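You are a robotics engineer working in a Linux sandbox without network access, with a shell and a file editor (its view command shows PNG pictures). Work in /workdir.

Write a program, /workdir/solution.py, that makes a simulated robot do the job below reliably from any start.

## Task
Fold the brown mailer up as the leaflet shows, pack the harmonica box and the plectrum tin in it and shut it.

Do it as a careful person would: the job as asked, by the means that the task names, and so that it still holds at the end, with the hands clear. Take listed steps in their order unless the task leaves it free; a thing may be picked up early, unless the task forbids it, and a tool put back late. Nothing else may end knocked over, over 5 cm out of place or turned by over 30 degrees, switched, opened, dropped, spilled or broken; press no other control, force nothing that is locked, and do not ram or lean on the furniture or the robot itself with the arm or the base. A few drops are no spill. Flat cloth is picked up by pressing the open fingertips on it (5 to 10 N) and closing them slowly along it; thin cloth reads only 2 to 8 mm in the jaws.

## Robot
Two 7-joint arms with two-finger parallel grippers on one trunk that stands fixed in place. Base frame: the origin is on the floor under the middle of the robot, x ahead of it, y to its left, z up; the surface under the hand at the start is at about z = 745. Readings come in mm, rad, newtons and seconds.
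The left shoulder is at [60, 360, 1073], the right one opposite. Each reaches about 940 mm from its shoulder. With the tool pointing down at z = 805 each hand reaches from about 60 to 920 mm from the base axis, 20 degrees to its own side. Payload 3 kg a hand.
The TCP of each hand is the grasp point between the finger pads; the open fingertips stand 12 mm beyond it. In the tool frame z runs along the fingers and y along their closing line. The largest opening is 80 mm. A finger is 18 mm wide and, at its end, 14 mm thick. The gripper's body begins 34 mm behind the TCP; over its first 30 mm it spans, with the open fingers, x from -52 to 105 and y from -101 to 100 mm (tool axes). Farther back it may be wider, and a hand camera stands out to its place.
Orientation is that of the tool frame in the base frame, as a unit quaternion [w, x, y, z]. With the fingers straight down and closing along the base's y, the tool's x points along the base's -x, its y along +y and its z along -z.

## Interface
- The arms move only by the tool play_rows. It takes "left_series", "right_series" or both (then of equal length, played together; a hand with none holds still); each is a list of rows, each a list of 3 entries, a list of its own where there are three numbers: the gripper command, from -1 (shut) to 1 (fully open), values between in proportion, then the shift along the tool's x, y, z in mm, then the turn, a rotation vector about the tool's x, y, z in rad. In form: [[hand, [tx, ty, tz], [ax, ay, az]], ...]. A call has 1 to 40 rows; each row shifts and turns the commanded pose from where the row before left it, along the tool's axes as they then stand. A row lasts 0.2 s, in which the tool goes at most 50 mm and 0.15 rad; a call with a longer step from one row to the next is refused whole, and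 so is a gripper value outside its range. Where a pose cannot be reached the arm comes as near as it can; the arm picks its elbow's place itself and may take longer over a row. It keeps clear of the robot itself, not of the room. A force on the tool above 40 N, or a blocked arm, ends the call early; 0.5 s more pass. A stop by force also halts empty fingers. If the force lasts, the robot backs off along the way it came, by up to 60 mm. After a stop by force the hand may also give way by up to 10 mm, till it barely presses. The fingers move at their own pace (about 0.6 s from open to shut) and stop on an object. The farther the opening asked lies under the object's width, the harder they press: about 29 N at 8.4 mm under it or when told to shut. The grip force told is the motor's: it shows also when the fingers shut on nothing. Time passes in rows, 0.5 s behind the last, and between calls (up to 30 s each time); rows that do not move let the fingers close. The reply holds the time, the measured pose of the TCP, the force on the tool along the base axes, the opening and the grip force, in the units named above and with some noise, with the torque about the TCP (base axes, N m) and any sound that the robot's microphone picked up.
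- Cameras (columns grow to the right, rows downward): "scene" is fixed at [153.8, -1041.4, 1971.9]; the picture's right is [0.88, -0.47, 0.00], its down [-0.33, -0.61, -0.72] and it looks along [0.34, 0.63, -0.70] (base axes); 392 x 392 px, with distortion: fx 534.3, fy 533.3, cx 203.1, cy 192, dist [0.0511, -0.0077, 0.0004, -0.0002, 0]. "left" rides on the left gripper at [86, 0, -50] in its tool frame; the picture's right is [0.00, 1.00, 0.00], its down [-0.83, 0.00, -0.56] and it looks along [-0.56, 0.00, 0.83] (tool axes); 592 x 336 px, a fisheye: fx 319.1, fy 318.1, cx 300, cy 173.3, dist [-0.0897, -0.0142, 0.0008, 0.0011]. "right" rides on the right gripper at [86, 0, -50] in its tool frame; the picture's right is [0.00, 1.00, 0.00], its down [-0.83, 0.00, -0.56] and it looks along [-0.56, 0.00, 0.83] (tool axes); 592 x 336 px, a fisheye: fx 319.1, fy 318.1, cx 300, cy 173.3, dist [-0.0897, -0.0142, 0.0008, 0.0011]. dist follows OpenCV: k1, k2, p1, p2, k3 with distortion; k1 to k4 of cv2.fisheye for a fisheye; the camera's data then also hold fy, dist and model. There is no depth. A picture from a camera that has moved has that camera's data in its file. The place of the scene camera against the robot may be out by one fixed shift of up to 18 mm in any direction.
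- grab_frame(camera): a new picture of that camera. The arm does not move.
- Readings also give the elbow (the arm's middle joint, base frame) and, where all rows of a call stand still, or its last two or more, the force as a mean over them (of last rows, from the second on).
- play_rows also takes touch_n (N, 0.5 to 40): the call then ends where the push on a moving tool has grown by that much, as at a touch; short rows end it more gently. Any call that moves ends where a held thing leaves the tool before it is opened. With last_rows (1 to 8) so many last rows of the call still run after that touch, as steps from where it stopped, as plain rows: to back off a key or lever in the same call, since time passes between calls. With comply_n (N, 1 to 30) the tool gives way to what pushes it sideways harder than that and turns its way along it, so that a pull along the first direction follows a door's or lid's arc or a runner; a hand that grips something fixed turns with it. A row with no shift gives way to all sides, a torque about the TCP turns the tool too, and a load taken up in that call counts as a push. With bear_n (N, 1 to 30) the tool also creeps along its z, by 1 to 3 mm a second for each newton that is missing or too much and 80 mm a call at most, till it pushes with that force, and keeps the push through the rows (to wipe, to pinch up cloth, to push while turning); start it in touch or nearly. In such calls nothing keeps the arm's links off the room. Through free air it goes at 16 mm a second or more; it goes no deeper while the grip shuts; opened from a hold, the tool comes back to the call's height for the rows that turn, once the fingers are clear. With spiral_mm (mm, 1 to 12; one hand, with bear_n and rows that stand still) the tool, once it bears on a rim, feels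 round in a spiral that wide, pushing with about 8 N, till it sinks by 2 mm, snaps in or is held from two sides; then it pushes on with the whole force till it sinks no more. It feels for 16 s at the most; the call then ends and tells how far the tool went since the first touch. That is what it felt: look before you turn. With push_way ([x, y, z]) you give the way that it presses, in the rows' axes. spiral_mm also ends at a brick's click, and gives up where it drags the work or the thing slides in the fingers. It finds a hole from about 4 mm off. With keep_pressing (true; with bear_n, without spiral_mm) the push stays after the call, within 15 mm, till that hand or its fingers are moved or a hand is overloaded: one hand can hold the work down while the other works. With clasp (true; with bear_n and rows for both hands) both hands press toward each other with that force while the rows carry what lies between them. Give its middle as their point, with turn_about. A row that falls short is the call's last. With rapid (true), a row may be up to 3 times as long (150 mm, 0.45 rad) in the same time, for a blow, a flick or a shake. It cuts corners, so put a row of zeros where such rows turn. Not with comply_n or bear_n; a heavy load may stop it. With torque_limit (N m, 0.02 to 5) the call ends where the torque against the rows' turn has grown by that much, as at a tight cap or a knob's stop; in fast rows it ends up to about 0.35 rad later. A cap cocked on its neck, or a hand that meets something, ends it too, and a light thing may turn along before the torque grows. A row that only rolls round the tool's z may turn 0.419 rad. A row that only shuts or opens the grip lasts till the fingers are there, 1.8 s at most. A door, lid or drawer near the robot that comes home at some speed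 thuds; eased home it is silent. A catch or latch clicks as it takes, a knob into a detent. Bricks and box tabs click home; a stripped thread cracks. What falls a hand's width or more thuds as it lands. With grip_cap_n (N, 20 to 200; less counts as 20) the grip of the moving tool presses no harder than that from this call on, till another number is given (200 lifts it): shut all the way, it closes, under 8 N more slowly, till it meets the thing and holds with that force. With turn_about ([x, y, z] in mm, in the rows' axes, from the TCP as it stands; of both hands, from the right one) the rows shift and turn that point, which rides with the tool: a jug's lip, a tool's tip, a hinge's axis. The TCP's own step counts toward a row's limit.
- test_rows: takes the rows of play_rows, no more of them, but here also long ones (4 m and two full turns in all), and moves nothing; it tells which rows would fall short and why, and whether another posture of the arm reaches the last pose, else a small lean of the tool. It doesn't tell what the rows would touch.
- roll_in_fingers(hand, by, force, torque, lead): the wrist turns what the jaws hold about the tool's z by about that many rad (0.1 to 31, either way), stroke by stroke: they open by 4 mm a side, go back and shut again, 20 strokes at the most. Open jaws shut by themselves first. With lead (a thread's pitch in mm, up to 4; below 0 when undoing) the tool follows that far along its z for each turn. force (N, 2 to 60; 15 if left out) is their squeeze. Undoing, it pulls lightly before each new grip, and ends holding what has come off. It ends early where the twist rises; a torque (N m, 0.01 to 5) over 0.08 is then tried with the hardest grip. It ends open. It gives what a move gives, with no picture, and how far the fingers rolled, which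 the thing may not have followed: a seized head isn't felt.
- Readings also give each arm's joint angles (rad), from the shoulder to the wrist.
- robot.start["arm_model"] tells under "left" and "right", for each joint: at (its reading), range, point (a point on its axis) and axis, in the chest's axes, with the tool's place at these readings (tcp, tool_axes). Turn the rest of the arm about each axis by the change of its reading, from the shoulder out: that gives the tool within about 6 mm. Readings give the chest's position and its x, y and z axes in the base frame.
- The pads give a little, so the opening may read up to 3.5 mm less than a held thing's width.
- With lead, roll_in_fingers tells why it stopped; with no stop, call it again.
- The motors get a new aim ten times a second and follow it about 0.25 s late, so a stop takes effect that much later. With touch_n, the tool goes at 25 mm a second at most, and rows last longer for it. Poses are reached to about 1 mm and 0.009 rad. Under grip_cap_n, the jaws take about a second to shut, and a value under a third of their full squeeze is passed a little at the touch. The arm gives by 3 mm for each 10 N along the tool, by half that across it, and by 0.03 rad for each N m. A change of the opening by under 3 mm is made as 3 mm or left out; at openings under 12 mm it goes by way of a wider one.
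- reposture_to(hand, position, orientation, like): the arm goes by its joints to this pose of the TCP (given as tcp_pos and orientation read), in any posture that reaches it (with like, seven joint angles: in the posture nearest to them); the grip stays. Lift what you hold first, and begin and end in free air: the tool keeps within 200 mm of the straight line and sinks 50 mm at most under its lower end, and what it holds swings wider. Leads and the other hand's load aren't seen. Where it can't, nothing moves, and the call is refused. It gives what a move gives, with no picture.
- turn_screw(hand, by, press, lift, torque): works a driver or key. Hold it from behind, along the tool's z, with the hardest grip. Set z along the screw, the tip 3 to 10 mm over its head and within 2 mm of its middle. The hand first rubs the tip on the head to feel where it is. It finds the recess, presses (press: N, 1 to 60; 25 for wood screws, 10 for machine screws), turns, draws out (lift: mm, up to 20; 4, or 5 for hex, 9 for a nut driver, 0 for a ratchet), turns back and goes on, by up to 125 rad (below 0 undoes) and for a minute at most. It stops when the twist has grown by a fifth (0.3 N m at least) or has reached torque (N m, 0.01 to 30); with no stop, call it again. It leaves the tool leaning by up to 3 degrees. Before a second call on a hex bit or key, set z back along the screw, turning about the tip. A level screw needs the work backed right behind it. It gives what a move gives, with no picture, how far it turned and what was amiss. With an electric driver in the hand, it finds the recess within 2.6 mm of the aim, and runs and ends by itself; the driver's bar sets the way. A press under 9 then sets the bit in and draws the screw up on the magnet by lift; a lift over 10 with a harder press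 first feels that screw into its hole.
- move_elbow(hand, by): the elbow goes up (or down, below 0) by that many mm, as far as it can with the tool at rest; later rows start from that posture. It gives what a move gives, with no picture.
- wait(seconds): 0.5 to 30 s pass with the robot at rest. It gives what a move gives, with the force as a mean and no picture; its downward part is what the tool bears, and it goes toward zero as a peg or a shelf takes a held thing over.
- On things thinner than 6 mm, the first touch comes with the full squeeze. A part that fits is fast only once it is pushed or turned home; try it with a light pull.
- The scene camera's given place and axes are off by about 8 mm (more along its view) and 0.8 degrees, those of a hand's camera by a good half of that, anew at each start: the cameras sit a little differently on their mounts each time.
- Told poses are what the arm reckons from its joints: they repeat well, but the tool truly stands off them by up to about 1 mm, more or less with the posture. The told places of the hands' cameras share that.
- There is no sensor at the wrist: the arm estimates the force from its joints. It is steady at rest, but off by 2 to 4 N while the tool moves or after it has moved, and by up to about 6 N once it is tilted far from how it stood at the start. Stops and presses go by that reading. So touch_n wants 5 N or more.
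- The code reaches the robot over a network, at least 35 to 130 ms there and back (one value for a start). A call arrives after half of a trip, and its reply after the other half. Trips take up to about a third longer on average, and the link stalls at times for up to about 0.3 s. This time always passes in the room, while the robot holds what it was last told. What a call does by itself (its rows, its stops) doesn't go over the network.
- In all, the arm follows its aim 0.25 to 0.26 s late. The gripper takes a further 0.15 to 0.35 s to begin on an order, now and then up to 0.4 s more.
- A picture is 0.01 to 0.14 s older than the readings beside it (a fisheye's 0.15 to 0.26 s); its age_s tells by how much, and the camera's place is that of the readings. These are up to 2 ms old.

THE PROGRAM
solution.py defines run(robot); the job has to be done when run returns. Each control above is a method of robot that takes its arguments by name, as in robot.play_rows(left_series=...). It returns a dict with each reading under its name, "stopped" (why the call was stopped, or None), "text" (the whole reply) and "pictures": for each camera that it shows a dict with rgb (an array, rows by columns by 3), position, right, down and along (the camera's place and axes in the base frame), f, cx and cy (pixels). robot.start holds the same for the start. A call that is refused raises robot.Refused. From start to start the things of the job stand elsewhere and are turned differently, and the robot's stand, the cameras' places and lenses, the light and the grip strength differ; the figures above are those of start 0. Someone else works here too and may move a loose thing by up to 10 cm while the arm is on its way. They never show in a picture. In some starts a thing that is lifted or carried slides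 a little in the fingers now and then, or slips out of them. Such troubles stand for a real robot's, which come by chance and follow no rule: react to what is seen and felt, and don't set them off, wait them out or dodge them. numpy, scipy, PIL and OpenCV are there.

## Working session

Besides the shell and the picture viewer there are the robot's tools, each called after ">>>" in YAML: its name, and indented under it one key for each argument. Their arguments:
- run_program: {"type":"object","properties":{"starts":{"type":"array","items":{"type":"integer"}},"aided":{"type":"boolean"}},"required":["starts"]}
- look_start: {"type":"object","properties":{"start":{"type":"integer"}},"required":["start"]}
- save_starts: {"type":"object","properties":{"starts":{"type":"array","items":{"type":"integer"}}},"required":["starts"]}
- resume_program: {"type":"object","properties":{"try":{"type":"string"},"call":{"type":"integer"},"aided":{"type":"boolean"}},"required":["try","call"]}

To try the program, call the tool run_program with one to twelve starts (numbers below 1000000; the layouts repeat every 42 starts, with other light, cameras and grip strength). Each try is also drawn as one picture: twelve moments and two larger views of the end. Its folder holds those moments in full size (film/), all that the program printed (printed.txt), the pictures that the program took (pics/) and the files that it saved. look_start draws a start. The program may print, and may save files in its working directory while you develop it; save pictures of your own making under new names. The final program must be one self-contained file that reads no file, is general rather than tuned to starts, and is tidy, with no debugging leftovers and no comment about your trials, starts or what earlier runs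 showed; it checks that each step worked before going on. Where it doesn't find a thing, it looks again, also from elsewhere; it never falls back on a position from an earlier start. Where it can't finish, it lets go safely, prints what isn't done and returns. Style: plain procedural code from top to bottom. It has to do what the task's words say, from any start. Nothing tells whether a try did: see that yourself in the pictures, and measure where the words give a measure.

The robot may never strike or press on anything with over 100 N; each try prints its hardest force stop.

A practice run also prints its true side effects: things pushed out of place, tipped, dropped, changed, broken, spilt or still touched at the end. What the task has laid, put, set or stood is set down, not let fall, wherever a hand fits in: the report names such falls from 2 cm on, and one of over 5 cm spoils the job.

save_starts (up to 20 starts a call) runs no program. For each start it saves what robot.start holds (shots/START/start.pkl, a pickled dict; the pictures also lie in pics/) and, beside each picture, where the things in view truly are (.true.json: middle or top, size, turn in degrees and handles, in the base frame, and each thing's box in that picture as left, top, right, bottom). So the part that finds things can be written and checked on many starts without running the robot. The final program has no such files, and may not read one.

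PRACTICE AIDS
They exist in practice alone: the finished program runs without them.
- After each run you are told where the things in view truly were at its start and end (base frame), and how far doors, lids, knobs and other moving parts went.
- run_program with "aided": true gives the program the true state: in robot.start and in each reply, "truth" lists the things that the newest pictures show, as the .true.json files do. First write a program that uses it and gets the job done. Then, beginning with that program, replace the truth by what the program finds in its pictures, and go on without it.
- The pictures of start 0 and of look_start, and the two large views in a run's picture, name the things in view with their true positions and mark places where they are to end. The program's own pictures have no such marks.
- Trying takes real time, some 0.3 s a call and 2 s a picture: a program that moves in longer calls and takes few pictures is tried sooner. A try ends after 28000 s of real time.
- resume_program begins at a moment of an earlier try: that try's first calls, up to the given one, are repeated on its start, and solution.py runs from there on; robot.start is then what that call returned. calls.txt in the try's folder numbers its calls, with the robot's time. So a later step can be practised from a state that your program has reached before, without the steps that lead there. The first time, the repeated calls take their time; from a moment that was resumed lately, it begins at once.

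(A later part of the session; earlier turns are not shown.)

```bash
cd /workdir && cat p/1_base.py
```

```text
"""Fold the brown mailer, pack the harmonica box and the plectrum tin in it, and shut it.

Lengths are in mm and angles in degrees. Moves are given in the mailer's frame: the origin lies on
the table under the middle of its floor, X points to its right wall, Y to its lid and Z up. Each
step is written for the right side, where the right hand is the worker and the left the holder;
S.side = -1 mirrors it. A step that fails raises RuntimeError.
"""
import re
from types import SimpleNamespace

import cv2
import numpy as np
from scipy.spatial.transform import Rotation

TABLE = 745.0
HANDS = ("left", "right")
ROW_TIME = 0.2
STIFFNESS = 2.7                                     # N for each mm that a hand is aimed into a thing
GRIP = 22                                           # N; no grip is harder than that
ELBOW_UP = [0.1, 0.15, 0.1, 2.0, 0.0, 1.0, 0.2]     # the usual posture of an arm
ELBOW_OUT = [-0.8, 0.8, 1.0, 2.3, -0.8, 0.8, 0.7]   # one that keeps the two wrists apart
ELBOW_IN = [-1.4, -0.9, 1.5, 2.4, 1.0, 1.1, -0.5]   # one that lets the hand lean outward near the trunk
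FINGERTIPS = (0, 0, 12)                             # points of the tool frame
TCP = (0, 0, 0)
FINGER = 13.2                                       # thickness of a fingertip

S = SimpleNamespace()                               # what is known of the robot and the things


# ---------------------------------------------------------------- geometry

def cos_sin(degrees):
    return np.cos(np.radians(degrees)), np.sin(np.radians(degrees))


def wrap(degrees, period=360):
    return (degrees + period / 2) % period - period / 2


def spin(axis, degrees):
    """Rotation matrix about a unit vector."""
    x, y, z = axis
    cross = np.array([[0, -z, y], [z, 0, -x], [-y, x, 0]], float)
    c, s = cos_sin(degrees)
    return np.eye(3) + s * cross + (1 - c) * cross @ cross


def rx(degrees):
    return spin((1, 0, 0), degrees)


def ry(degrees):
    return spin((0, 1, 0), degrees)


def rz(degrees):
    return spin((0, 0, 1), degrees)


def aim(azimuth, pitch=0, roll=0):
    """Tool axes with the fingers down and the camera toward the azimuth.

    Pitch leans the hand's body toward the camera, roll along the closing line.
    """
    return rz(azimuth) @ np.diag([1.0, -1, -1]) @ ry(-pitch) @ rx(roll)


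DOWN = aim(-90)             # fingers down, closing along X, camera toward the robot


def set_frame(x, y, yaw):
    S.origin, S.yaw, S.axes = np.array([x, y, TABLE]), yaw, rz(yaw)


def local(x, y):
    """A place on the table in the frame of the present step."""
    return (S.axes.T @ (np.array([x, y, TABLE]) - S.origin))[:2] * [S.side, 1]


# ---------------------------------------------------------------- moving the hands

def worker():
    return "right" if S.side > 0 else "left"


def holder():
    return "left" if S.side > 0 else "right"


def at(place, axes, point=FINGERTIPS, jaw=None, speed=None):
    """Waypoint that brings a point of the tool to a place; the jaws open to `jaw` on the way."""
    mirror = np.diag([S.side, 1, 1])
    tcp = S.origin + S.axes @ mirror @ (np.array(place, float) - axes @ point)
    return dict(tcp=tcp, axes=S.axes @ mirror @ axes @ np.diag([1, S.side, 1]), jaw=jaw, speed=speed)


def by(hand, shift=(0, 0, 0), jaw=None, speed=None):
    """Waypoint at a shift from where the hand is aimed now."""
    now = S.aimed[hand]
    tcp = now["tcp"] + S.axes @ (np.array(shift, float) * [S.side, 1, 1])
    return dict(tcp=tcp, axes=now["axes"], jaw=jaw, speed=speed)


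def mirrored(point):
    """The same waypoint for the other hand, on the mailer's other side."""
    mirror = S.axes @ np.diag([-1, 1, 1]) @ S.axes.T
    return dict(point, tcp=S.origin + mirror @ (point["tcp"] - S.origin),
                axes=mirror @ point["axes"] @ np.diag([1, -1, 1]))


def measured(hand):
    axes = Rotation.from_quat(np.roll(S.reading[hand + "_orientation"], -1)).as_matrix()
    return dict(tcp=np.array(S.reading[hand + "_tcp_pos"], float), axes=axes)


def opening(hand):
    return S.reading[hand + "_grip_width"]


def load(hand):
    """How hard the hand presses down."""
    return S.reading[hand + "_wrist_force"][2]


def note(reply):
    S.reading = reply
    S.clicks += str(reply.get("heard")).count("click")


def distance(start, end):
    """The shift and the turn (rad) from one pose to another."""
    return np.linalg.norm(end["tcp"] - start["tcp"]), Rotation.from_matrix(start["axes"].T @ end["axes"]).magnitude()


def part_way(start, end, part):
    turn = Rotation.from_matrix(start["axes"].T @ end["axes"]).as_rotvec()
    return dict(end, tcp=start["tcp"] + part * (end["tcp"] - start["tcp"]),
                axes=start["axes"] @ Rotation.from_rotvec(turn * part).as_matrix(), speed=None)


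def count_rows(hand, path, speed):
    """How many rows each leg of a path takes."""
    counts = []
    for last, point in zip([S.aimed[hand], *path], path):
        stride = (point["speed"] or speed) * ROW_TIME
        shift, turn = distance(last, point)
        counts.append(max(1, int(np.ceil(max(shift / stride, turn / min(0.14, stride / 150)) - 1e-6))))
    return counts


def poses_along(hand, path, counts):
    """The pose and the opening at the end of each row."""
    poses, jaw = [], S.jaw[hand]
    for last, point, count in zip([S.aimed[hand], *path], path, counts):
        jaw = jaw if point["jaw"] is None else float(point["jaw"])
        poses += [dict(part_way(last, point, row / count), jaw=jaw) for row in range(1, count + 1)]
    return poses


def plan(paths, speed, rest):
    """Equally many poses for each hand. Paths with equally many waypoints keep in step."""
    counts = {hand: count_rows(hand, path, speed) for hand, path in paths.items()}
    if len(counts) == 2 and len(counts["left"]) == len(counts["right"]):
        counts = dict.fromkeys(HANDS, np.maximum(counts["left"], counts["right"]))
    poses = {hand: poses_along(hand, path, counts[hand]) for hand, path in paths.items()}
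    total = max(map(len, poses.values()), default=0) + rest
    return {hand: row + row[-1:] * (total - len(row)) for hand, row in poses.items()}


def rows_toward(hand, poses):
    """Rows that follow the poses as closely as a row's limits allow, and where each one ends."""
    rows, ends = [], [S.aimed[hand]]
    for pose in poses:
        last = ends[-1]
        shift, turn = distance(last, pose)
        ends.append(part_way(last, pose, 1 / max(1, shift / 49, turn / 0.148)))
        rows.append([pose["jaw"] / 40 - 1, (last["axes"].T @ (ends[-1]["tcp"] - last["tcp"])).tolist(),
                     Rotation.from_matrix(last["axes"].T @ ends[-1]["axes"]).as_rotvec().tolist()])
    return rows, ends[1:]


def play(poses, **options):
    """Play the poses of one or both hands and strike off those reached. Returns why they were cut short, or None."""
    while any(poses.values()):
        series, ends = {}, {}
        for hand in poses:
            series[hand + "_series"], ends[hand] = rows_toward(hand, poses[hand][:40])
        note(S.robot.play_rows(**series, grip_cap_n=GRIP, **options))
        stop = S.reading["stopped"]
        short = {key.split()[0]: text for key, text in S.reading.items() if "out of reach" in key}
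        rows = re.findall(r"\d+", stop or " ".join(short.values()))
        for hand in poses:
            done = min(int(rows[0]) if rows else 40, len(ends[hand]))
            S.aimed[hand] = ends[hand][done - 1]
            S.jaw[hand] = S.aimed[hand]["jaw"]
            del poses[hand][:done - bool(stop)]
        if stop:
            S.aimed = {hand: measured(hand) for hand in HANDS}
            return stop
        # A call ends with the first row that falls short; one that nearly gets there is good enough.
        missed = [distance(measured(hand), S.aimed[hand])[0] for hand in short]
        for hand in short:
            settle(hand)
        if max(missed, default=0) > 15:
            return "a place is out of reach"
    return None


def held_press():
    """The path that takes the holder back to its present aim; a stop of either hand lets its press off."""
    return {holder(): [dict(S.aimed[holder()], jaw=None, speed=8)]} if S.holding else {}


def move(work=None, hold=None, speed=200, rest=0, may_stop=False, **options):
    """Take the worker and the holder along their waypoints, then stand still for `rest` rows.

    After a jolt that stops them they go on gently, unless a stop is allowed for.
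    Returns whether the end was reached.
    """
    poses = plan({hand: [path] if isinstance(path, dict) else path
                  for hand, path in ((worker(), work), (holder(), hold)) if path}, speed, rest)
    held = {} if hold else held_press()
    for tries_left in (2, 1, 0):
        trouble = play(poses, **options)
        if not trouble:
            return True
        play(plan(held, 8, 1))
        if may_stop:
            return False
        if not tries_left or play(plan({hand: poses[hand][:1] for hand in poses}, 12, 1)):
            break
    raise RuntimeError("a move was cut short: %s" % trouble)


def move_hand(hand, path, **options):
    return move(**{"work" if hand == worker() else "hold": path}, **options)


def settle(hand):
    """With the hand at rest in free air, drop any offset between its aim and its place."""
    now = measured(hand)
    shift, turn = distance(now, S.aimed[hand])
    S.aimed[hand] = dict(tcp=(now if shift > 1.5 else S.aimed[hand])["tcp"],
                         axes=(now if turn > 0.02 else S.aimed[hand])["axes"])


def reposture(hand, point, posture):
    """Go to a waypoint in free air and arrive in about that posture."""
    orientation, held = np.roll(Rotation.from_matrix(point["axes"]).as_quat(), 1), held_press()
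    for _ in range(2):
        try:
            note(S.robot.reposture_to(hand=hand, position=point["tcp"].tolist(),
                                      orientation=orientation.tolist(), like=posture))
        except S.robot.Refused:
            break
        if not S.reading["stopped"]:
            S.aimed[hand] = point
            return settle(hand)
        S.aimed = {hand: measured(hand) for hand in HANDS}
        play(plan(held, 8, 1))
    move_hand(hand, point, rest=2)
    return settle(hand)


def stand_by(hand, posture=ELBOW_UP):
    """Bring a free hand beside the mailer, in the posture that the next step needs."""
    reposture(hand, at((270 if hand == worker() else -270, 0, 180), DOWN), posture)


def leave_card(away):
    """Let go of a panel and draw the fingers off it by a shift.

    Thin card can cling to a finger and come along. Then it is put back and let go again.
    """
    there = by(worker(), speed=40)
    for _ in range(4):
        move(by(worker(), jaw=24), rest=4, may_stop=True)
        move(by(worker(), away), speed=60, may_stop=True)
        move(by(worker(), jaw=0), rest=4, may_stop=True)
        if opening(worker()) < 1.5:
            return
        move(there, rest=1, may_stop=True)
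    raise RuntimeError("the card clings to a finger")


def bear_down(force):
    """Lower the holder from 7 mm above the card until it presses on it with the force. Returns whether it does."""
    hand = holder()
    free = load(hand)
    move(hold=by(hand, (0, 0, -7 - 0.6 * force / STIFFNESS)), speed=10, rest=2)
    for _ in range(3):
        missing = force - (load(hand) - free)
        if abs(missing) < 2.5:
            break
        move(hold=by(hand, (0, 0, -np.clip(missing / STIFFNESS, -3, 3))), speed=8, rest=2)
    return abs(force - (load(hand) - free)) < 6


def require(condition, trouble):
    if not condition:
        raise RuntimeError(trouble)


def begin(robot):
    S.robot, S.reading, S.clicks, S.side = robot, robot.start, 0, 1
    S.aimed = {hand: measured(hand) for hand in HANDS}
    S.jaw = dict.fromkeys(HANDS, 80.0)
    S.green, S.mount = {}, dict.fromkeys(HANDS, np.zeros(6))
    S.items, S.carried, S.holding = {}, None, False
    set_frame(500, 0, -90)
```

```bash
cd /workdir && cat p/4_fold.py
```

```text
# ---------------------------------------------------------------- watching and holding the mailer

def near(panel):
    """The name of a panel on the worker's side."""
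    return worker() + " " + panel


def angle_of(panel):
    return S.mailer.get(panel, 0)


def lid_angle():
    """How far the lid leans forward from upright."""
    return angle_of("back") + angle_of("lid") - 90


def look(changed=None):
    """Look at the mailer with the worker, and with the holder if it is free, and take up its frame."""
    views = []
    for place, azimuth in (((190, -30, 250), -30), ((150, -90, 330), -65), ((230, 60, 320), 0)):
        if S.holding:
            move(at(place, aim(azimuth), jaw=80), rest=2)
            settle(worker())
            views.append(shoot(worker()))
        else:
            views += shoot_both(place, aim(azimuth))
        if track(views, changed or {}):
            set_frame(S.mailer["x"], S.mailer["y"], S.mailer["yaw"])
            return
    raise RuntimeError("the mailer does not look as it should")


def back_off():
    """After a move was cut short, take the worker, and a holder that has no hold, up and away."""
    for hand, outward in ((worker(), 1), (holder(), -1))[:1 if S.holding else 2]:
        S.aimed[hand] = measured(hand)
        for point in (by(hand, jaw=max(S.jaw[hand], 30)), by(hand, (15 * outward, 0, 40), speed=40),
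                      by(hand, (60 * outward, 0, 110), speed=100)):
            move_hand(hand, point, rest=2, may_stop=True)


def fold(step, panel, expected, least, also=()):
    """Do a step until a look shows that it has folded a panel by the least angle."""
    for _ in range(3):
        try:
            step()
        except RuntimeError as trouble:
            print("Trouble with the %s: %s" % (panel, trouble))
            back_off()
        S.mailer[panel] = expected
        look({panel: sorted((0, expected + np.copysign(25, expected))), **dict(also)})
        if abs(angle_of(panel)) >= least:
            return
    raise RuntimeError("the %s does not stay folded" % panel)


def hold_flap():
    """Press the holder's side of the blank on the table."""
    axes = aim(180, 15)
    stand_by(holder())
    move(hold=[at((-200, 0, 110), axes, jaw=70), at((-195, 0, 40), axes), at((-195, 0, 10), axes, speed=120)], rest=2)
    require(bear_down(15), "the holding hand does not bear on the blank")
    S.holding = True


def lift_off_flap():
    move([by(worker(), (0, 0, 12), speed=40), by(worker(), (0, 0, 90), speed=120), at((280, 0, 150), DOWN)])


# ---------------------------------------------------------------- front and back wall

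def peg(angle, x=54, lift=0, speed=None):
    """Waypoint with a finger under the tuck flap's side, where it holds lid and back wall at an angle."""
    c, s = cos_sin(angle)
    below = np.interp(angle, [15, 90, 120, 170], [9, 10, 10, 2])
    axes = aim(-90, 0, np.interp(angle, [115, 165], [-62, -15]))
    return at((x, 56.5 + 203 * c + below * s, 1.5 + 203 * s - below * c + lift), axes, (0, -40, 12), 80, speed)


def start_back_wall():
    """Tip the blank over the table's edge to get a finger under the lid, and crease the back wall."""
    lay_out()
    x = 30 if S.mailer["y"] > 40 else -30
    move([at((220, 200, 160), DOWN), peg(14, 110, 30), peg(14, 100)],
         [at((x, -100, 70), DOWN, jaw=10), at((x, -108, 8), DOWN), at((x, -108, -9), DOWN, speed=30)], rest=1)
    move(peg(14, speed=60))
    axes = aim(-90, -5)
    move(hold=[at((x, -108, 8), DOWN, speed=40), at((x, -100, 35), DOWN),
               at((-15, -15, 35), axes, jaw=80), at((-15, -15, 10), axes, speed=120)], rest=2)
    require(bear_down(15), "the holding hand does not bear on the blank")
    move([peg(angle, speed=120) for angle in (30, 45, 60, 75)]
         + [peg(50), peg(30), peg(18), peg(18, 100), peg(18, 150, 40)])
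    way, axes = S.place["x"] - S.mailer["x"], aim(-90, -3)
    move(hold=[by(holder(), (0, 0, 13), speed=50), at((0, 36, 9), axes, speed=120)], rest=1)
    move(hold=at((0, 38, 3.4), axes, speed=15))
    for _ in range(3):
        if move(hold=at((0, 50 + way, 3.4), axes, speed=60), may_stop=True):
            break
    move(hold=[at((0, 46 + way, 3.4), axes, speed=40), at((0, 40 + way, 20), axes, speed=60), at((-60, 10 + way, 110), DOWN)])
    x, y = placed(S.mailer, (0, way))
    S.mailer.update(x=x, y=y)
    set_frame(x, y, S.yaw)


def on_front(angle, x, jaw, reach=50, lift=0, lean=0, facing=None, speed=None):
    """Waypoint with the jaws astride the front wall at an angle, `reach` from its crease."""
    c, s = cos_sin(angle)
    axes = rx(90 - (facing or angle)) @ aim(0 if x > 0 else 180, lean)
    return at((x, -56.5 - reach * c, 1.5 + reach * s + lift), axes, TCP, jaw, speed)


def fold_front_wall():
    """Rock the blank onto its lid, which lifts the front wall into the jaws, and bend that past upright."""
    if S.holding:
        S.holding = False
        move(hold=[by(holder(), (0, 0, 12), speed=40), by(holder(), (0, 0, 90), speed=120)])
    stand_by(holder())
    stand_by(worker(), ELBOW_IN)
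    c, s = cos_sin(angle_of("back"))
    edge, axes = np.array([40, 56.5 - 163 * c, 1.5 + 163 * s]), rx(32) @ aim(0)
    move([at((220, -40, 190), aim(-30)), at((130, -100, 170), aim(0, 0, 20)), at(edge - 70 * axes[:, 2], axes, TCP, 60)],
         [at((-40, 100, 70), DOWN, jaw=80), at((-40, 98, 45 * s / c + 14), DOWN), at((-40, 102, 4.5), DOWN, speed=40)])
    move(at(edge, axes, TCP, speed=80))
    move(by(worker(), jaw=18), rest=3)
    move(hold=[at((-40, 102, 70), DOWN, speed=120), at((-220, 40, 140), DOWN)])
    move(by(worker(), jaw=0), rest=4)
    if not 1.5 < opening(worker()) < 17:
        raise RuntimeError("the front wall is not in the jaws")
    move([on_front(62, 40, 0, lift=6), on_front(75, 40, 0, lift=3), on_front(90, 40, 0, lift=3)], speed=80, rest=1)
    if opening(worker()) > 4.5:                         # the wall lies aslant in the jaws; eased, it lets them shut
        move([on_front(angle, 40, 0, lift=3) for angle in (75, 60)], speed=100, rest=3)
        move([on_front(angle, 40, 0, lift=3) for angle in (75, 90)], speed=100)
    move([on_front(angle, 40, 0, lift=3) for angle in (105, 115, 125)], speed=100, rest=1)
    move([on_front(angle, 40, 0, lift=2) for angle in (105, 85, 64)], speed=150)
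    hold_flap()
    leave_card((0, -18, 38))
    move([on_front(64, 40, 40, 110), at((200, -60, 170), aim(-30))])


def fold_back_wall():
    """Swing the lid far over, so that the back wall stays nearly upright."""
    start = angle_of("back") - 7
    stand_by(worker())
    move([at((260, 100, 200), DOWN), peg(start, 120, 30), peg(start, 100), peg(start, speed=60)])
    move([peg(angle) for angle in (35, 50, 65, 80, 95, 110, 125, 140) if angle > start], speed=150, rest=2)
    move([peg(angle) for angle in (125, 110, 95, 80, 65, 60)] + [peg(60, 170)])


# ---------------------------------------------------------------- ears

HAND_CORNERS = np.array([(x, side * y, z) for side in (-1, 1) for x, y, z in (
    (9, 53, 12), (-9, 53, 12), (22, 100, -34), (-22, 100, -34), (29, 100, -48), (-29, 100, -48), (105, 22, -40))])

# An ear's angle, how far from its wall's crease the finger meets it, and the hand's azimuth, pitch and roll.
BACK_EAR_PATH = ((0, 24, 0, 30, -17), (15, 22, -15, 30, -20), (30, 20, -30, 28, -27), (45, 17, -45, 22, -30),
                 (60, 15, -60, 20, -31), (75, 15, -68, 16, -34), (90, 15, -76, 10, -38), (105, 15, -85, 4, -41),
                 (120, 15, -94, 0, -43), (135, 14, -105, 0, -43), (155, 14, -115, 0, -43), (176, 15, -122, 0, -43))
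FRONT_EAR_PATH = ((0, 24, -135, 0, -32), (15, 22, -135, -4, -30), (30, 20, -130, -8, -30), (45, 17, -120, -14, -30),
                  (60, 15, -110, -12, -30), (75, 15, -105, -10, -30), (90, 15, -105, -10, -30),
                  (105, 15, -105, -10, -30), (120, 15, -105, -10, -25), (135, 14, -105, -10, -20),
                  (150, 14, -105, -10, -18))


def touching(place, normal, axes, finger, gap):
    """Where the TCP is when the tip of one wide open finger lies against a panel, whose normal points away from it."""
    corners = np.array([(x, finger * y, 12) for x in (-8.8, 8.8) for y in (40, 40 + FINGER)]) @ axes.T
    ahead = corners @ normal
    contact = np.average(corners, 0, np.exp((ahead - ahead.max()) / 2))
    return place - contact + normal * (contact @ normal - ahead.max() - 1.5 - gap)


def on_ear(end, wall, entry, out=38, gap=0, speed=None):
    """Waypoint with a finger on the outer face of the back (end=1) or front (end=-1) wall's ear."""
    ear, height, *orientation = entry
    c, s = cos_sin(wall + 8 * cos_sin(ear)[0])
    up, inward = np.array([0, end * c, s]), np.array([0, -end * s, c])
    c, s = cos_sin(ear)
    along, normal, axes = [c, 0, 0] + s * inward, c * inward - [s, 0, 0], aim(*orientation)
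    tcp = touching([85, end * 56.5, 1.5] + height * up + out * along, normal, axes, -1, gap)
    lowest = (HAND_CORNERS @ axes.T + tcp)[:, 2].min()
    return at(tcp + up * max(0, 10 - lowest) / up[2], axes, TCP, 80, speed)


def sweep_ear(end, wall, path, approach):
    """Push an ear round until it nearly lies on its wall; it springs back to about a right angle."""
    stand_by(worker(), ELBOW_IN)
    move([approach, on_ear(end, wall, path[0], 105, 10), on_ear(end, wall, path[0], 70, 10),
          on_ear(end, wall, path[0], gap=10, speed=80)])
    move([on_ear(end, wall, entry) for entry in path], speed=90, rest=1)
    move([on_ear(end, wall, entry, gap=2) for entry in path[-2:3:-1]]
         + [on_ear(end, wall, path[4], gap=12), at((220, end * 20, 130), aim(-90, 0, -20))], speed=120)


def fold_back_ear():
    sweep_ear(1, 67, BACK_EAR_PATH, at((300, 80, 150), aim(-45, 15)))


def fold_front_ear():
    sweep_ear(-1, np.clip(angle_of("front"), 50, 68), FRONT_EAR_PATH, at((250, -45, 110), aim(-120, 0, -25)))


# ---------------------------------------------------------------- side walls

def front_hold(angle, jaw=0, reach=30, lift=0.5, **options):
    return on_front(angle, -66.5, jaw, reach, lift, lean=12, **options)


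def close_on_front():
    move(hold=by(holder(), jaw=0), rest=4)
    if not 1.5 < opening(holder()) < 6:
        raise RuntimeError("the front wall is not in the holder's jaws")
    S.holding = True


def hold_leaning_front():
    """Take the front wall so deep that the holder's body also comes down on the ears beside it."""
    stand_by(holder(), ELBOW_OUT)
    move(hold=[at((-160, -30, 170), aim(-135, 10)), front_hold(72, 70, 50, 70, facing=82),
               front_hold(72, 70, 50, -2, facing=82, speed=80), front_hold(82, 24, 50, speed=60),
               front_hold(82, 10, 38, speed=60)], rest=1)
    move(hold=front_hold(82, 10, speed=10), rest=1)
    close_on_front()


def hold_upright_front(x, lean):
    look()
    stand_by(holder(), ELBOW_OUT)
    move(hold=[at((-160, -40, 180), aim(-135, 10)), on_front(90, x, 36, 38, 125, lean), on_front(90, x, 36, 38, 70, lean),
               on_front(90, x, 36, 38, 0.5, lean, speed=80)], rest=1)
    close_on_front()


def let_go_of_front():
    """Take the holder off the front wall and make it the worker."""
    S.side, S.holding = -S.side, False
    leave_card((8, 0, 66))
    move([by(worker(), (8, 0, 60)), at((160, -40, 180), aim(-45, 10)), at((260, 0, 170), DOWN)])


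def straighten_walls():
    """Raise the back wall by the lid and turn the front wall upright; the holder's body then keeps the back ear down."""
    stand_by(worker())
    move([at((260, 100, 200), DOWN), peg(45, 150), peg(45)] + [peg(angle, speed=120) for angle in (60, 80, 92)], rest=1)
    move(hold=[front_hold(92, speed=30), front_hold(92, facing=94.5, speed=15)], rest=1)
    move([peg(80), peg(60), peg(60, 170), at((260, 0, 180), DOWN)])


def under_wall(angle, reach=116, speed=None):
    """Waypoint with the shut fingers under the side wall's flap, which stands at an angle."""
    c, s = cos_sin(angle)
    below = 1.5 + 14 * max(0, cos_sin(60 - angle)[1])
    return at((88 + reach * c + below * s, -4, 1.5 + reach * s - below * c), aim(-90, 9, -30), (0, FINGER, 12), 0, speed)


def raise_side_wall():
    """Tilt the mailer by its front wall to get the worker under the flap, and push that upright."""
    stand_by(worker(), ELBOW_OUT)
    level = by(holder(), speed=40)
    pivot = S.origin + S.axes @ [-88 * S.side, 0, 0]
    tilt = S.axes @ ry(-15 * S.side) @ S.axes.T
    tilted = dict(level, tcp=pivot + tilt @ (level["tcp"] - pivot), axes=tilt @ level["axes"])
    move([under_wall(25, 190), under_wall(19, 145)], tilted, rest=1)
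    move(under_wall(19, speed=60))
    move(hold=level, rest=1)
    move([under_wall(angle) for angle in (30, 45, 60, 75)] + [under_wall(90, 105)], speed=100, rest=1)


def over_wall(angle, reach, lean, jaw=46):
    """Waypoint with the leading finger on the inner wall, which is bent by an angle over the upright outer one."""
    (c, s), (top_c, top_s) = cos_sin(angle), cos_sin(min(0.85 * angle, 90))
    axes, normal = aim(-90, np.interp(angle, [75, 130], [9, 2]), -lean), np.array([c, 0, s])
    edges = np.array([(0, jaw / 2, 12), (0, jaw / 2 + FINGER, 12)])
    clear = edges @ axes.T @ normal
    contact = np.average(edges, 0, np.exp((clear.min() - clear) / 1.5))
    place = [88 - 6.5 * top_s - reach * s, np.interp(angle, [75, 130], [-4, 3]), 65 + 6.5 * top_c + reach * c]
    return at(place + normal * (1.5 + contact @ axes.T @ normal - clear.min()), axes, contact, jaw)


def astride_wall(x, z, jaw, lean=0, speed=None):
    return at((x, 3, z), aim(-90, 1, lean), jaw=jaw, speed=speed)


def roll_inner_wall():
    """Bend the inner wall over and down into the box, until the jaws have both walls between them.

    Stroked from its root outward, it bends at the outer of the two creases first, which lays the wall's top flat.
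    """
    move([over_wall(0, 33, 30, jaw) for jaw in (12, 24, 36, 46)], speed=60)
    move([over_wall(*entry) for entry in ((15, 28, 30), (30, 26, 28), (45, 26, 26), (60, 28, 24), (75, 30, 22),
                                          (90, 33, 20), (105, 37, 16), (120, 41, 10), (135, 46, 4, 42))], speed=60, rest=1)
    for z, jaw in ((30, 34), (28, 26), (27, 18)):
        move(astride_wall(91 - jaw / 2, z, jaw), speed=30, rest=2)
    if opening(worker()) > 25:
        raise RuntimeError("the inner wall is jammed")


def press_wall(*stages):
    """Go through heights, openings and leans astride the side wall. Below 22 mm the palm presses on its top."""
    for z, jaw, lean in stages:
        move(astride_wall(84.8 + 0.21 * lean, z, jaw, lean), speed=8 if z < 22 else 40, rest=3, may_stop=True)


def flatten_top(start, end, jaw):
    """Press on the side wall's top with the palm and stroke it inward."""
    move([astride_wall(start, 26, jaw, speed=40), astride_wall(start, 15, jaw), astride_wall(end, 13, jaw)],
         speed=10, rest=2, may_stop=True)
    move(astride_wall(end + 1, 26, jaw), speed=30, may_stop=True)


def latch_inner_wall():
    """Pinch the walls together and press on their top, until both tabs click into the floor.

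    Leaning, the jaws get the tabs past the floor. Pinched, pressed and rocked, the tabs find their slots.
    """
    S.clicks = 0
    for depth in (12.5, 11, 9.5):
        flatten_top(80, 74, 34)
        move([astride_wall(84, 27, 28, 8), astride_wall(86, 26, 32, 15)], speed=60, may_stop=True)
        move(astride_wall(90, 25, 0, 15), speed=15, rest=4, may_stop=True)
        if opening(worker()) > 20:
            continue
        press_wall((23, 7, 0), (17, 7, 0), (depth, 7, 9), (depth, 7, 0), (23, 14.5, 0))
        if S.clicks < 2:
            press_wall((16, 14.5, 0), (16, 0, 0), (11, 0, 0), (23, 14.5, 0))
        if S.clicks >= 2:
            flatten_top(85.5, 82.5, 22)
            break
    press_wall((24, 30, 0))
    move([astride_wall(84.8, 100, 30, speed=100), at((220, 0, 150), DOWN)])
    if S.clicks < 2:
        raise RuntimeError("the tabs of the %s do not click home" % near("inner wall"))


def fold_side_wall():
    raise_side_wall()
    roll_inner_wall()
    latch_inner_wall()
    S.mailer.update({near(panel): 90 for panel in ("outer", "top", "inner", "front ear", "back ear")}, front=90, back=88)
    look()


# ---------------------------------------------------------------- the lid's flaps

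WING_AXES = aim(0, 70)


def behind_wing(angle, out, gap=0):
    """Waypoint with a finger on the outer face of a wing of the upright lid."""
    c, s = cos_sin(angle)
    x, y, _ = touching(np.array([77 + out * c, 55 - out * s, 0]), np.array([-s, -c, 0]), WING_AXES, 1, gap)
    return at((x, y, 106), WING_AXES, TCP, 80)


def astride_lid(y, jaw, x=55, speed=None):
    return at((x, y, 102), WING_AXES, jaw=jaw, speed=speed)


def fold_wing():
    """Push a wing round and pinch it briefly flat on the lid; it springs back to a right angle."""
    reposture(worker(), at((320, -10, 190), DOWN), ELBOW_UP)
    move([at((250, 60, 170), aim(-30, 35)), behind_wing(0, 100, 22), behind_wing(0, 36, 22)])
    move([behind_wing(*entry) for entry in ((0, 36), (20, 38), (40, 40), (60, 40), (80, 40), (100, 40), (115, 38), (130, 33))],
         speed=90, rest=1)
    move([astride_lid(62, 60), astride_lid(57, 40), astride_lid(54, 20)], speed=20, rest=2)
    move(astride_lid(53.5, 0), rest=4)
    move(astride_lid(53.5, 60), rest=3)
    move([astride_lid(60, 80, 110, 80), astride_lid(40, 80, 200)])


def let_go_of_top():
    if S.holding:
        S.holding = False
        move(hold=[by(holder(), (0, 0, 14), speed=40), by(holder(), (-25, 0, 40), speed=80),
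                   at((-220, -10, 150), ry(-35) @ aim(-45)), at((-260, -10, 170), DOWN)])


def hold_top(side):
    """Look at the box and have it held afresh by the top of a side wall, the holder lying low beside it."""
    axes, edge = aim(0, -70), (-8.8, 0, 12)
    for x in (-87.5, -86, -84.5):
        let_go_of_top()
        look({"lid": (angle_of("lid") - 20, angle_of("lid") + 20)})
        S.side = side
        stand_by(holder())
        move(hold=[at((-220, -10, 150), ry(-35) @ aim(-45)), at((-190, -10, 120), axes, edge, 60),
                   at((x, -10, 88), axes, edge), at((x, -10, 73.5), axes, edge, speed=60)], rest=2)
        S.holding = True
        if bear_down(18):
            return
    raise RuntimeError("the holding hand does not bear on the side wall")


def fold_tuck():
    """Pull the lid far back by its tuck flap, held upright, which creases the flap and leaves the box wide open."""
    def holding(lean, jaw=None, lift=0, speed=None):
        c, s = cos_sin(lean)
        return at((0, np.interp(lean, [-3, 30], [57, 61]) + 109.5 * s, 101 + 109.5 * c + lift), aim(0), TCP, jaw, speed)

    hold_top(1)
    start = -3 if abs(lid_angle()) < 12 else -lid_angle()
    move([at((200, 40, 290), aim(0, 20)), holding(start, 60, 60), holding(start, speed=100)], rest=1)
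    move(by(worker(), jaw=0), rest=4)
    if not 1.5 < opening(worker()) < 6:
        raise RuntimeError("the tuck flap is not in the jaws")
    move([holding(lean) for lean in (10, 25, 40, 55, 70, 85, 100, 108) if lean > start], speed=110, rest=1)
    move([holding(lean) for lean in (95, 80, 65, 55)], speed=130, rest=1)
    leave_card((0, 0, 60))
    move(at((170, 60, 250), aim(-15)))
    S.mailer["tuck"] = 54
```

```bash
cd /workdir && cat p/5_pack.py
```

```text
# ---------------------------------------------------------------- packing and shutting

def look_inside(name):
    """Where an item lies in the box, as X, Y and its turn against the X axis, or None."""
    for place, axes in (((45, 0, 200), aim(0, -12)), ((-20, -30, 210), aim(-35, -15)), ((110, 10, 180), aim(10))):
        move(at(place, axes, jaw=80), rest=2)
        state = find_item(name, [shoot(worker())], 3)
        if state:
            S.items[name] = state
            x, y = local(state["x"], state["y"])
            return (x, y, wrap((state["yaw"] - S.yaw) * S.side, 180)) if abs(x) < 80 and abs(y) < 55 else None
    return None


def put_in(name, grip_height, way_down):
    """Fetch an item and let it go low in the box, until a look shows it there."""
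    for _ in range(4):
        hold_top(S.side if local(S.items[name]["x"], S.items[name]["y"])[0] > 0 else -S.side)
        spot = parking_spot(name, zones(S.mailer), S.side) if cramped(name) else None
        move(at((200, 60, 230), aim(-40)))
        if spot:
            park(name, spot)
        pick(name, grip_height)
        azimuth = wrap((S.items[name]["yaw"] - S.yaw) * S.side + 80, 180) - 80
        if carry([by(worker(), (0, 0, 40)), at((210, 20, 60), aim(azimuth / 2)), at((190, 0, 95), aim(0)),
                  at((0, 0, 95), aim(0))]) and carry(way_down(), 40):
            release(5)
            move([at((0, 0, 75), aim(0), speed=80), at((0, 0, 120), aim(0))])
        else:
            move(by(worker(), (0, 0, 60)))
        place = look_inside(name)
        if place:
            return place
    raise RuntimeError("the %s does not get into the box" % name)


def pack_tin():
    """Set the tin in the middle, the only place where the hand fits, and push it to the back wall."""
    place = put_in(TIN, 8, lambda: [at((0, 1, 60), aim(0), speed=100), at((0, 1, 22), aim(0))])
    axes, finger = aim(0, 0, -7), (0, -40 - FINGER, 12)
    for _ in range(3):
        x, y, turn = place
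        if y > 23 and abs(turn) < 12:
            return
        x = np.clip(x, -30, 30)
        move([at((x, -35, 75), axes, finger, 80), at((x, -35, 30), axes, finger, speed=100),
              at((x, -35, 17), axes, finger, speed=40)], rest=1)
        move(at((x, 3, 15), axes, finger), speed=40, rest=1)
        move([at((x, -8, 18), axes, finger, speed=60), at((x, -8, 100), axes, finger)])
        place = look_inside(TIN) or place
    raise RuntimeError("the tin leaves no room for the harmonica box")


def pack_harmonica():
    axes = aim(0, 0, -8)
    put_in(HARMONICA, 13, lambda: [at((0, -12, 60), axes, speed=100), at((0, -14, 42), axes), at((0, -16.5, 31.5), axes)])


# The lid's lean, the tuck flap's angle and the hand's lean.
LID_PATH = ((-55, 52, -5), (-40, 58, 3), (-25, 62, 10), (-10, 66, 15), (5, 70, 18), (18, 76, 15), (30, 84, 10),
            (40, 95, 0), (48, 107, -8), (54, 115, -12), (60, 117, -15), (66, 114, -15))


def on_lid(lid, tuck, lean, gap=0, speed=None):
    """Waypoint with the front finger on the tuck flap and, once the lid tips forward, the other on the lid."""
    c, s = cos_sin(lid)
    crease, top = np.array([0, 56.5 - 109.5 * s, 65 + 109.5 * c]), np.array([0, c, s])
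    c, s = cos_sin(lid + tuck)
    along, outward, axes = np.array([0, -s, c]), np.array([0, c, s]), aim(0, 0, -lean)
    tilt = abs(axes[:, 1] @ outward) * FINGER / 2
    place = crease + 42 * along - axes[:, 1] * FINGER / 2 + outward * (1.5 + gap + tilt)
    jaw = np.interp(lid, [-25, 5], [20, 80]) if lid < 25 else min(80, (2.5 - top @ (place - crease)) / cos_sin(lid + lean)[0])
    return at(place, axes, (0, jaw / 2, 12), jaw, speed)


def shut_lid():
    """Swing the lid over with the tuck flap bent in, so that it slips behind the front wall, and press it home."""
    S.mailer.update(front=90, back=89, tuck=53)
    hold_top(S.side)
    start = min(lid_angle(), 30) - 4
    stand_by(worker())
    behind = on_lid(start, 52, -5, 14)
    above = dict(behind, tcp=behind["tcp"] + [0, 0, 50])
    move([at((150, 80, 240), aim(-20)), above, behind], rest=1)
    free = load(worker())
    swung = move([on_lid(*entry) for entry in LID_PATH if entry[0] > start], speed=80, rest=1, may_stop=True)
    require(swung and load(worker()) - free < 11, "the tuck flap does not get behind the front wall")
    jaw = S.jaw[worker()]
    reach = (120.5 - jaw * cos_sin(15)[0]) / cos_sin(70)[1]

    def pressing(lid, further=0, speed=25):
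        c, s = cos_sin(lid)
        place = (0, 56.5 - (reach + further) * s + 1.5 * c, 65 + (reach + further) * c + 1.5 * s)
        return at(place, aim(0, 0, 15), (0, -jaw / 2, 12), speed=speed)

    move([pressing(68, 3, 30), pressing(75, speed=40), pressing(83), pressing(90), pressing(92)], rest=2)
    move([pressing(88, speed=10), pressing(80, speed=20), by(worker(), (0, -5, 70)), at((200, -10, 200), aim(-30))])
    S.mailer["tuck"] = 88


# ---------------------------------------------------------------- the job

def fold_end_walls():
    lay_out()
    fold(start_back_wall, "back", 22, 10, {"tip": (0, 30)})
    S.mailer["tip"] = 0
    fold(fold_front_wall, "front", 61, 45, {"tip": (0, 30)})
    if not S.holding:
        hold_flap()
    S.mailer["tip"] = 0
    fold(fold_back_wall, "back", 72, 55)


def fold_ears():
    for side in (1, -1):
        if side != S.side:
            S.side = side
            hold_flap()
            lift_off_flap()
        fold(fold_back_ear, near("back ear"), 85, 35, {"back": (45, 90)})
        fold(fold_front_ear, near("front ear"), 85, 30, {"front": (35, 80)})


def fold_side_walls():
    S.side = 1
    hold_leaning_front()
    lift_off_flap()
    straighten_walls()
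    S.mailer.update(front=91, back=84)
    look({"back": (55, 95)})
    fold_side_wall()
    let_go_of_front()
    hold_upright_front(-63.5, 12)
    fold_side_wall()


def fold_lid_flaps():
    fold(fold_wing, "left wing", 92, 70)
    let_go_of_front()
    hold_upright_front(-25, 0)                      # near the middle, the hand keeps clear of the folded wing
    fold(fold_wing, "right wing", 92, 70)
    let_go_of_front()
    fold(fold_tuck, "lid", -54, 35)


def shut():
    fold(shut_lid, "lid", 90, 84, {"lid": (-75, 95), "tuck": (50, 90)})
    let_go_of_top()


def let_go():
    """Set down what is carried and take both hands up and clear."""
    put_down()
    S.holding = False
    back_off()


STEPS = ((survey, "finding the things"), (fold_end_walls, "folding the front and back walls up"),
         (fold_ears, "folding the ears in"), (fold_side_walls, "folding the side walls"),
         (fold_lid_flaps, "folding the lid's flaps"), (pack_tin, "packing the plectrum tin"),
         (pack_harmonica, "packing the harmonica box"), (shut, "shutting the mailer"))


def run(robot):
    begin(robot)
    for done, (step, _) in enumerate(STEPS):
        try:
            step()
        except (RuntimeError, robot.Refused) as trouble:
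            print("Stopped: %s. Not done: %s." % (trouble, "; ".join(what for _, what in STEPS[done:])))
            let_go()
            return
    print("The mailer is folded, packed and shut.")
```

>>> run_program:
  starts: [461,423,442,444,445,447,449,450,451,452,453,454]
  aided: true

```text
start 461: the program ran to its end; ended at 653 s after 280 calls; force stops 0; side effects: none; picture: runs/063_start461/film.png
truly, at the start (base frame, mm): brown mailer middle [454.0, -134.0, 746.0], turned -98.0 degrees; harmonica box middle [606.0, 133.0, 756.0], turned 47.0 degrees; brown mailer inside top [458.0, -134.0, 748.0], turned -98.0 degrees; plectrum tin middle [629.0, -355.0, 754.0], turned 94.0 degrees; brown mailer left inner wall middle [481.0, 54.0, 746.0], turned to 0.0 degrees (shut 90.0, open 0.0); brown mailer left wall top middle [476.0, 20.0, 746.0], turned to 0.0 degrees (shut 90.0, open 0.0); brown mailer left outer wall middle [471.0, -15.0, 746.0], turned to -0.0 degrees (shut 90.0, open 0.0); brown mailer right inner wall middle [428.0, -321.0, 746.0], turned to 0.0 degrees (shut 90.0, open 0.0); brown mailer left back ear middle [555.0, -37.0, 746.0], turned to 0.0 degrees (shut 90.0, open 0.0); brown mailer left front ear middle [384.0, -13.0, 746.0], turned to -0.0 degrees (shut 90.0, open 0.0); brown mailer right wall top middle [433.0, -287.0, 746.0], turned to 0.0 degrees (shut 90.0, open 0.0); brown mailer right outer wall middle [437.0, -252.0, 746.0], turned to -0.0 degrees (shut 90.0, open 0.0); brown mailer right back ear middle [525.0, -255.0, 746.0], turned to 0.0 degrees (shut 90.0, open 0.0); brown mailer right front ear middle [353.0, -230.0, 746.0], turned to -0.0 degrees (shut 90.0, open 0.0); brown mailer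 left lid wing middle [641.0, -59.0, 746.0], turned to 0.0 degrees (shut 90.0, open 0.0); reel nut middle [390.0, -505.0, 752.0], turned -90.0 degrees
truly, at the end (base frame, mm): brown mailer right wall top middle [462.0, -112.0, 810.0], turned to 88.2 degrees (shut 90.0, open 0.0); brown mailer left wall top middle [451.0, 58.0, 810.0], turned to 88.2 degrees (shut 90.0, open 0.0); brown mailer right outer wall middle [462.0, -115.0, 778.0], turned to 89.6 degrees (shut 90.0, open 0.0); brown mailer right inner wall middle [462.0, -108.0, 779.0], turned to 91.2 degrees (shut 90.0, open 0.0); brown mailer right lid wing middle [462.0, -102.0, 785.0], turned to 94.3 degrees (shut 90.0, open 0.0); brown mailer left lid wing middle [452.0, 49.0, 785.0], turned to 93.4 degrees (shut 90.0, open 0.0); brown mailer left outer wall middle [451.0, 62.0, 778.0], turned to 89.6 degrees (shut 90.0, open 0.0); brown mailer left front ear middle [419.0, 56.0, 777.0], turned to 89.5 degrees (shut 90.0, open 0.0); brown mailer left inner wall middle [451.0, 54.0, 779.0], turned to 91.2 degrees (shut 90.0, open 0.0); brown mailer lid middle [457.0, -27.0, 808.0], turned to 90.6 degrees (shut 90.0, open 0.0); reel nut middle [390.0, -505.0, 752.0], turned -90.0 degrees; reel table middle [465.0, -520.0, 752.0], turned -90.0 degrees; brown mailer tuck flap middle [403.0, -30.0, 778.0], turned to 89.0 degrees (shut 90.0, open 0.0); brown mailer front wall middle [400.0, -31.0, 778.0], turned to 89.2 degrees (shut 90.0, open 0.0); brown mailer back wall middle [512.0, -23.0, 778.0], turned to 91.1 degrees (shut 90.0, open 0.0); empty reel middle [590.0, -552.0, 750.0], turned -90.0 degrees
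truly, parts that move: brown mailer left inner wall turns from 90 (shut) to 0 (open) degrees: 0 at the start, -0.3 to 110.5 on the way, 91.2 at the end; brown mailer left wall top turns from 90 (shut) to 0 (open) degrees: 0 at the start, -0.5 to 99.3 on the way, 88.2 at the end; brown mailer left outer wall turns from 90 (shut) to 0 (open) degrees: -0 at the start, -2.2 to 90.5 on the way, 89.6 at the end; brown mailer right inner wall turns from 90 (shut) to 0 (open) degrees: 0 at the start, -0.1 to 110.6 on the way, 91.2 at the end; brown mailer left back ear turns from 90 (shut) to 0 (open) degrees: 0 at the start, -0.8 to 169.5 on the way, 89.5 at the end; brown mailer left front ear turns from 90 (shut) to 0 (open) degrees: -0 at the start, -0 to 155.2 on the way, 89.5 at the end; brown mailer right wall top turns from 90 (shut) to 0 (open) degrees: 0 at the start, -0.3 to 97.8 on the way, 88.2 at the end; brown mailer right outer wall turns from 90 (shut) to 0 (open) degrees: -0 at the start, -1.7 to 90.5 on the way, 89.6 at the end

start 423: the program ran to its end; ended at 708 s after 313 calls; force stops 3, the hardest at 40 N; side effects: none; picture: runs/063_start423/film.png
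truly, at the start (base frame, mm): brown mailer middle [449.0, 72.0, 746.0], turned -65.0 degrees; harmonica box middle [575.0, 368.0, 756.0], turned -69.0 degrees; brown mailer inside top [453.0, 74.0, 748.0], turned -65.0 degrees; plectrum tin middle [693.0, -99.0, 754.0], turned -31.0 degrees; brown mailer left lid wing middle [564.0, 238.0, 746.0], turned to 0.0 degrees (shut 90.0, open 0.0); brown mailer left back ear middle [481.0, 209.0, 746.0], turned to 0.0 degrees (shut 90.0, open 0.0); brown mailer left inner wall middle [368.0, 243.0, 746.0], turned to 0.0 degrees (shut 90.0, open 0.0); brown mailer left wall top middle [383.0, 212.0, 746.0], turned to 0.0 degrees (shut 90.0, open 0.0); brown mailer left outer wall middle [398.0, 181.0, 746.0], turned to -0.0 degrees (shut 90.0, open 0.0); brown mailer lid middle [607.0, 147.0, 746.0], turned to -0.0 degrees (shut 90.0, open 0.0); brown mailer right inner wall middle [530.0, -99.0, 746.0], turned to 0.0 degrees (shut 90.0, open 0.0); brown mailer back wall middle [529.0, 110.0, 746.0], turned to -0.0 degrees (shut 90.0, open 0.0); brown mailer tuck flap middle [682.0, 182.0, 746.0], turned to -0.0 degrees (shut 90.0, open 0.0); brown mailer right wall top middle [515.0, -68.0, 746.0], turned to 0.0 degrees (shut 90.0, open 0.0); brown mailer right outer wall middle [500.0, -36.0, 746.0], turned to -0.0 degrees (shut 90.0, open 0.0); brown mailer left front ear middle [324.0, 135.0, 746.0], turned to -0.0 degrees (shut 90.0, open 0.0)
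truly, at the end (base frame, mm): brown mailer right wall top middle [462.0, 16.0, 810.0], turned to 81.1 degrees (shut 90.0, open 0.0); brown mailer left wall top middle [461.0, 186.0, 810.0], turned to 88.9 degrees (shut 90.0, open 0.0); brown mailer right outer wall middle [462.0, 13.0, 778.0], turned to 89.6 degrees (shut 90.0, open 0.0); brown mailer right inner wall middle [462.0, 20.0, 780.0], turned to 98.2 degrees (shut 90.0, open 0.0); brown mailer right lid wing middle [462.0, 26.0, 785.0], turned to 94.2 degrees (shut 90.0, open 0.0); reel nut middle [390.0, -305.0, 752.0], turned -90.0 degrees; reel table middle [465.0, -320.0, 752.0], turned -90.0 degrees; brown mailer left lid wing middle [461.0, 176.0, 785.0], turned to 94.2 degrees (shut 90.0, open 0.0); brown mailer left outer wall middle [461.0, 190.0, 778.0], turned to 89.6 degrees (shut 90.0, open 0.0); brown mailer left front ear middle [429.0, 186.0, 777.0], turned to 89.5 degrees (shut 90.0, open 0.0); brown mailer left inner wall middle [461.0, 182.0, 779.0], turned to 90.5 degrees (shut 90.0, open 0.0); brown mailer lid middle [462.0, 101.0, 809.0], turned to 90.0 degrees (shut 90.0, open 0.0); empty reel middle [590.0, -352.0, 750.0], turned -90.0 degrees; guide roller middle [475.0, -400.0, 754.0], turned -90.0 degrees; brown mailer tuck flap middle [407.0, 101.0, 780.0], turned to 89.7 degrees (shut 90.0, open 0.0); playback head middle [340.0, -385.0, 765.0], turned -90.0 degrees
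truly, parts that move: brown mailer left lid wing turns from 90 (shut) to 0 (open) degrees: 0 at the start, -0.5 to 172 on the way, 94.2 at the end; brown mailer left back ear turns from 90 (shut) to 0 (open) degrees: 0 at the start, -0.8 to 169.2 on the way, 89.5 at the end; brown mailer left inner wall turns from 90 (shut) to 0 (open) degrees: 0 at the start, -0.6 to 107.7 on the way, 90.5 at the end; brown mailer left wall top turns from 90 (shut) to 0 (open) degrees: 0 at the start, -0.9 to 99.2 on the way, 88.9 at the end; brown mailer left outer wall turns from 90 (shut) to 0 (open) degrees: -0 at the start, -2.9 to 90.5 on the way, 89.6 at the end; brown mailer lid turns from 90 (shut) to 0 (open) degrees: -0 at the start, -105.2 to 90 on the way, 90 at the end; brown mailer right inner wall turns from 90 (shut) to 0 (open) degrees: 0 at the start, -0.7 to 115.5 on the way, 98.2 at the end; brown mailer back wall turns from 90 (shut) to 0 (open) degrees: -0 at the start, -4.2 to 135 on the way, 91 at the end

start 442: the program ran to its end; ended at 330 s after 137 calls; force stops 0; side effects: band mailer front is still touched; band mailer left back ear is still touched; picture: runs/063_start442/film.png
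truly, at the start (base frame, mm): brown mailer middle [632.0, -165.0, 746.0], turned -104.0 degrees; harmonica box middle [794.0, 163.0, 756.0], turned 38.0 degrees; brown mailer inside top [636.0, -166.0, 748.0], turned -104.0 degrees; plectrum tin middle [845.0, -377.0, 754.0], turned -116.0 degrees; record head middle [540.0, -665.0, 765.0], turned -90.0 degrees; erase head middle [540.0, -625.0, 765.0], turned -90.0 degrees; head holder middle [540.0, -665.0, 752.0], turned -90.0 degrees; playback head middle [540.0, -585.0, 765.0], turned -90.0 degrees; cross screwdriver middle [538.0, -910.0, 760.0], turned -90.0 degrees; roller cap middle [610.0, -600.0, 751.0], turned -90.0 degrees; head cover middle [605.0, -860.0, 762.0], turned -90.0 degrees; reel nut middle [590.0, -505.0, 752.0], turned -90.0 degrees
truly, at the end (base frame, mm): brown mailer middle [578.0, -27.0, 747.0], turned -91.0 degrees; harmonica box middle [733.0, 188.0, 756.0], turned -90.0 degrees; brown mailer inside top [582.0, -27.0, 749.0], turned -91.0 degrees; plectrum tin middle [845.0, -377.0, 754.0], turned -116.0 degrees; brown mailer left front ear middle [548.0, 64.0, 777.0], turned to 77.9 degrees (shut 90.0, open 0.0); brown mailer front wall middle [523.0, -26.0, 779.0], turned to 91.2 degrees (shut 90.0, open 0.0); brown mailer left outer wall middle [579.0, 93.0, 748.0], turned to 0.8 degrees (shut 90.0, open 0.0); brown mailer left back ear middle [610.0, 57.0, 777.0], turned to 91.1 degrees (shut 90.0, open 0.0); brown mailer left wall top middle [580.0, 128.0, 748.0], turned to -0.1 degrees (shut 90.0, open 0.0); brown mailer back wall middle [635.0, -28.0, 778.0], turned to 90.7 degrees (shut 90.0, open 0.0); brown mailer left inner wall middle [580.0, 162.0, 748.0],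 turned to 0.1 degrees (shut 90.0, open 0.0); brown mailer left lid wing middle [636.0, 73.0, 865.0], turned to 0.0 degrees (shut 90.0, open 0.0); brown mailer right front ear middle [547.0, -112.0, 777.0], turned to 89.5 degrees (shut 90.0, open 0.0); brown mailer lid middle [635.0, -27.0, 865.0], turned to -0.8 degrees (shut 90.0, open 0.0); brown mailer right inner wall middle [578.0, -108.0, 780.0], turned to 91.5 degrees (shut 90.0, open 0.0); brown mailer right wall top middle [578.0, -112.0, 810.0], turned to 87.9 degrees (shut 90.0, open 0.0)
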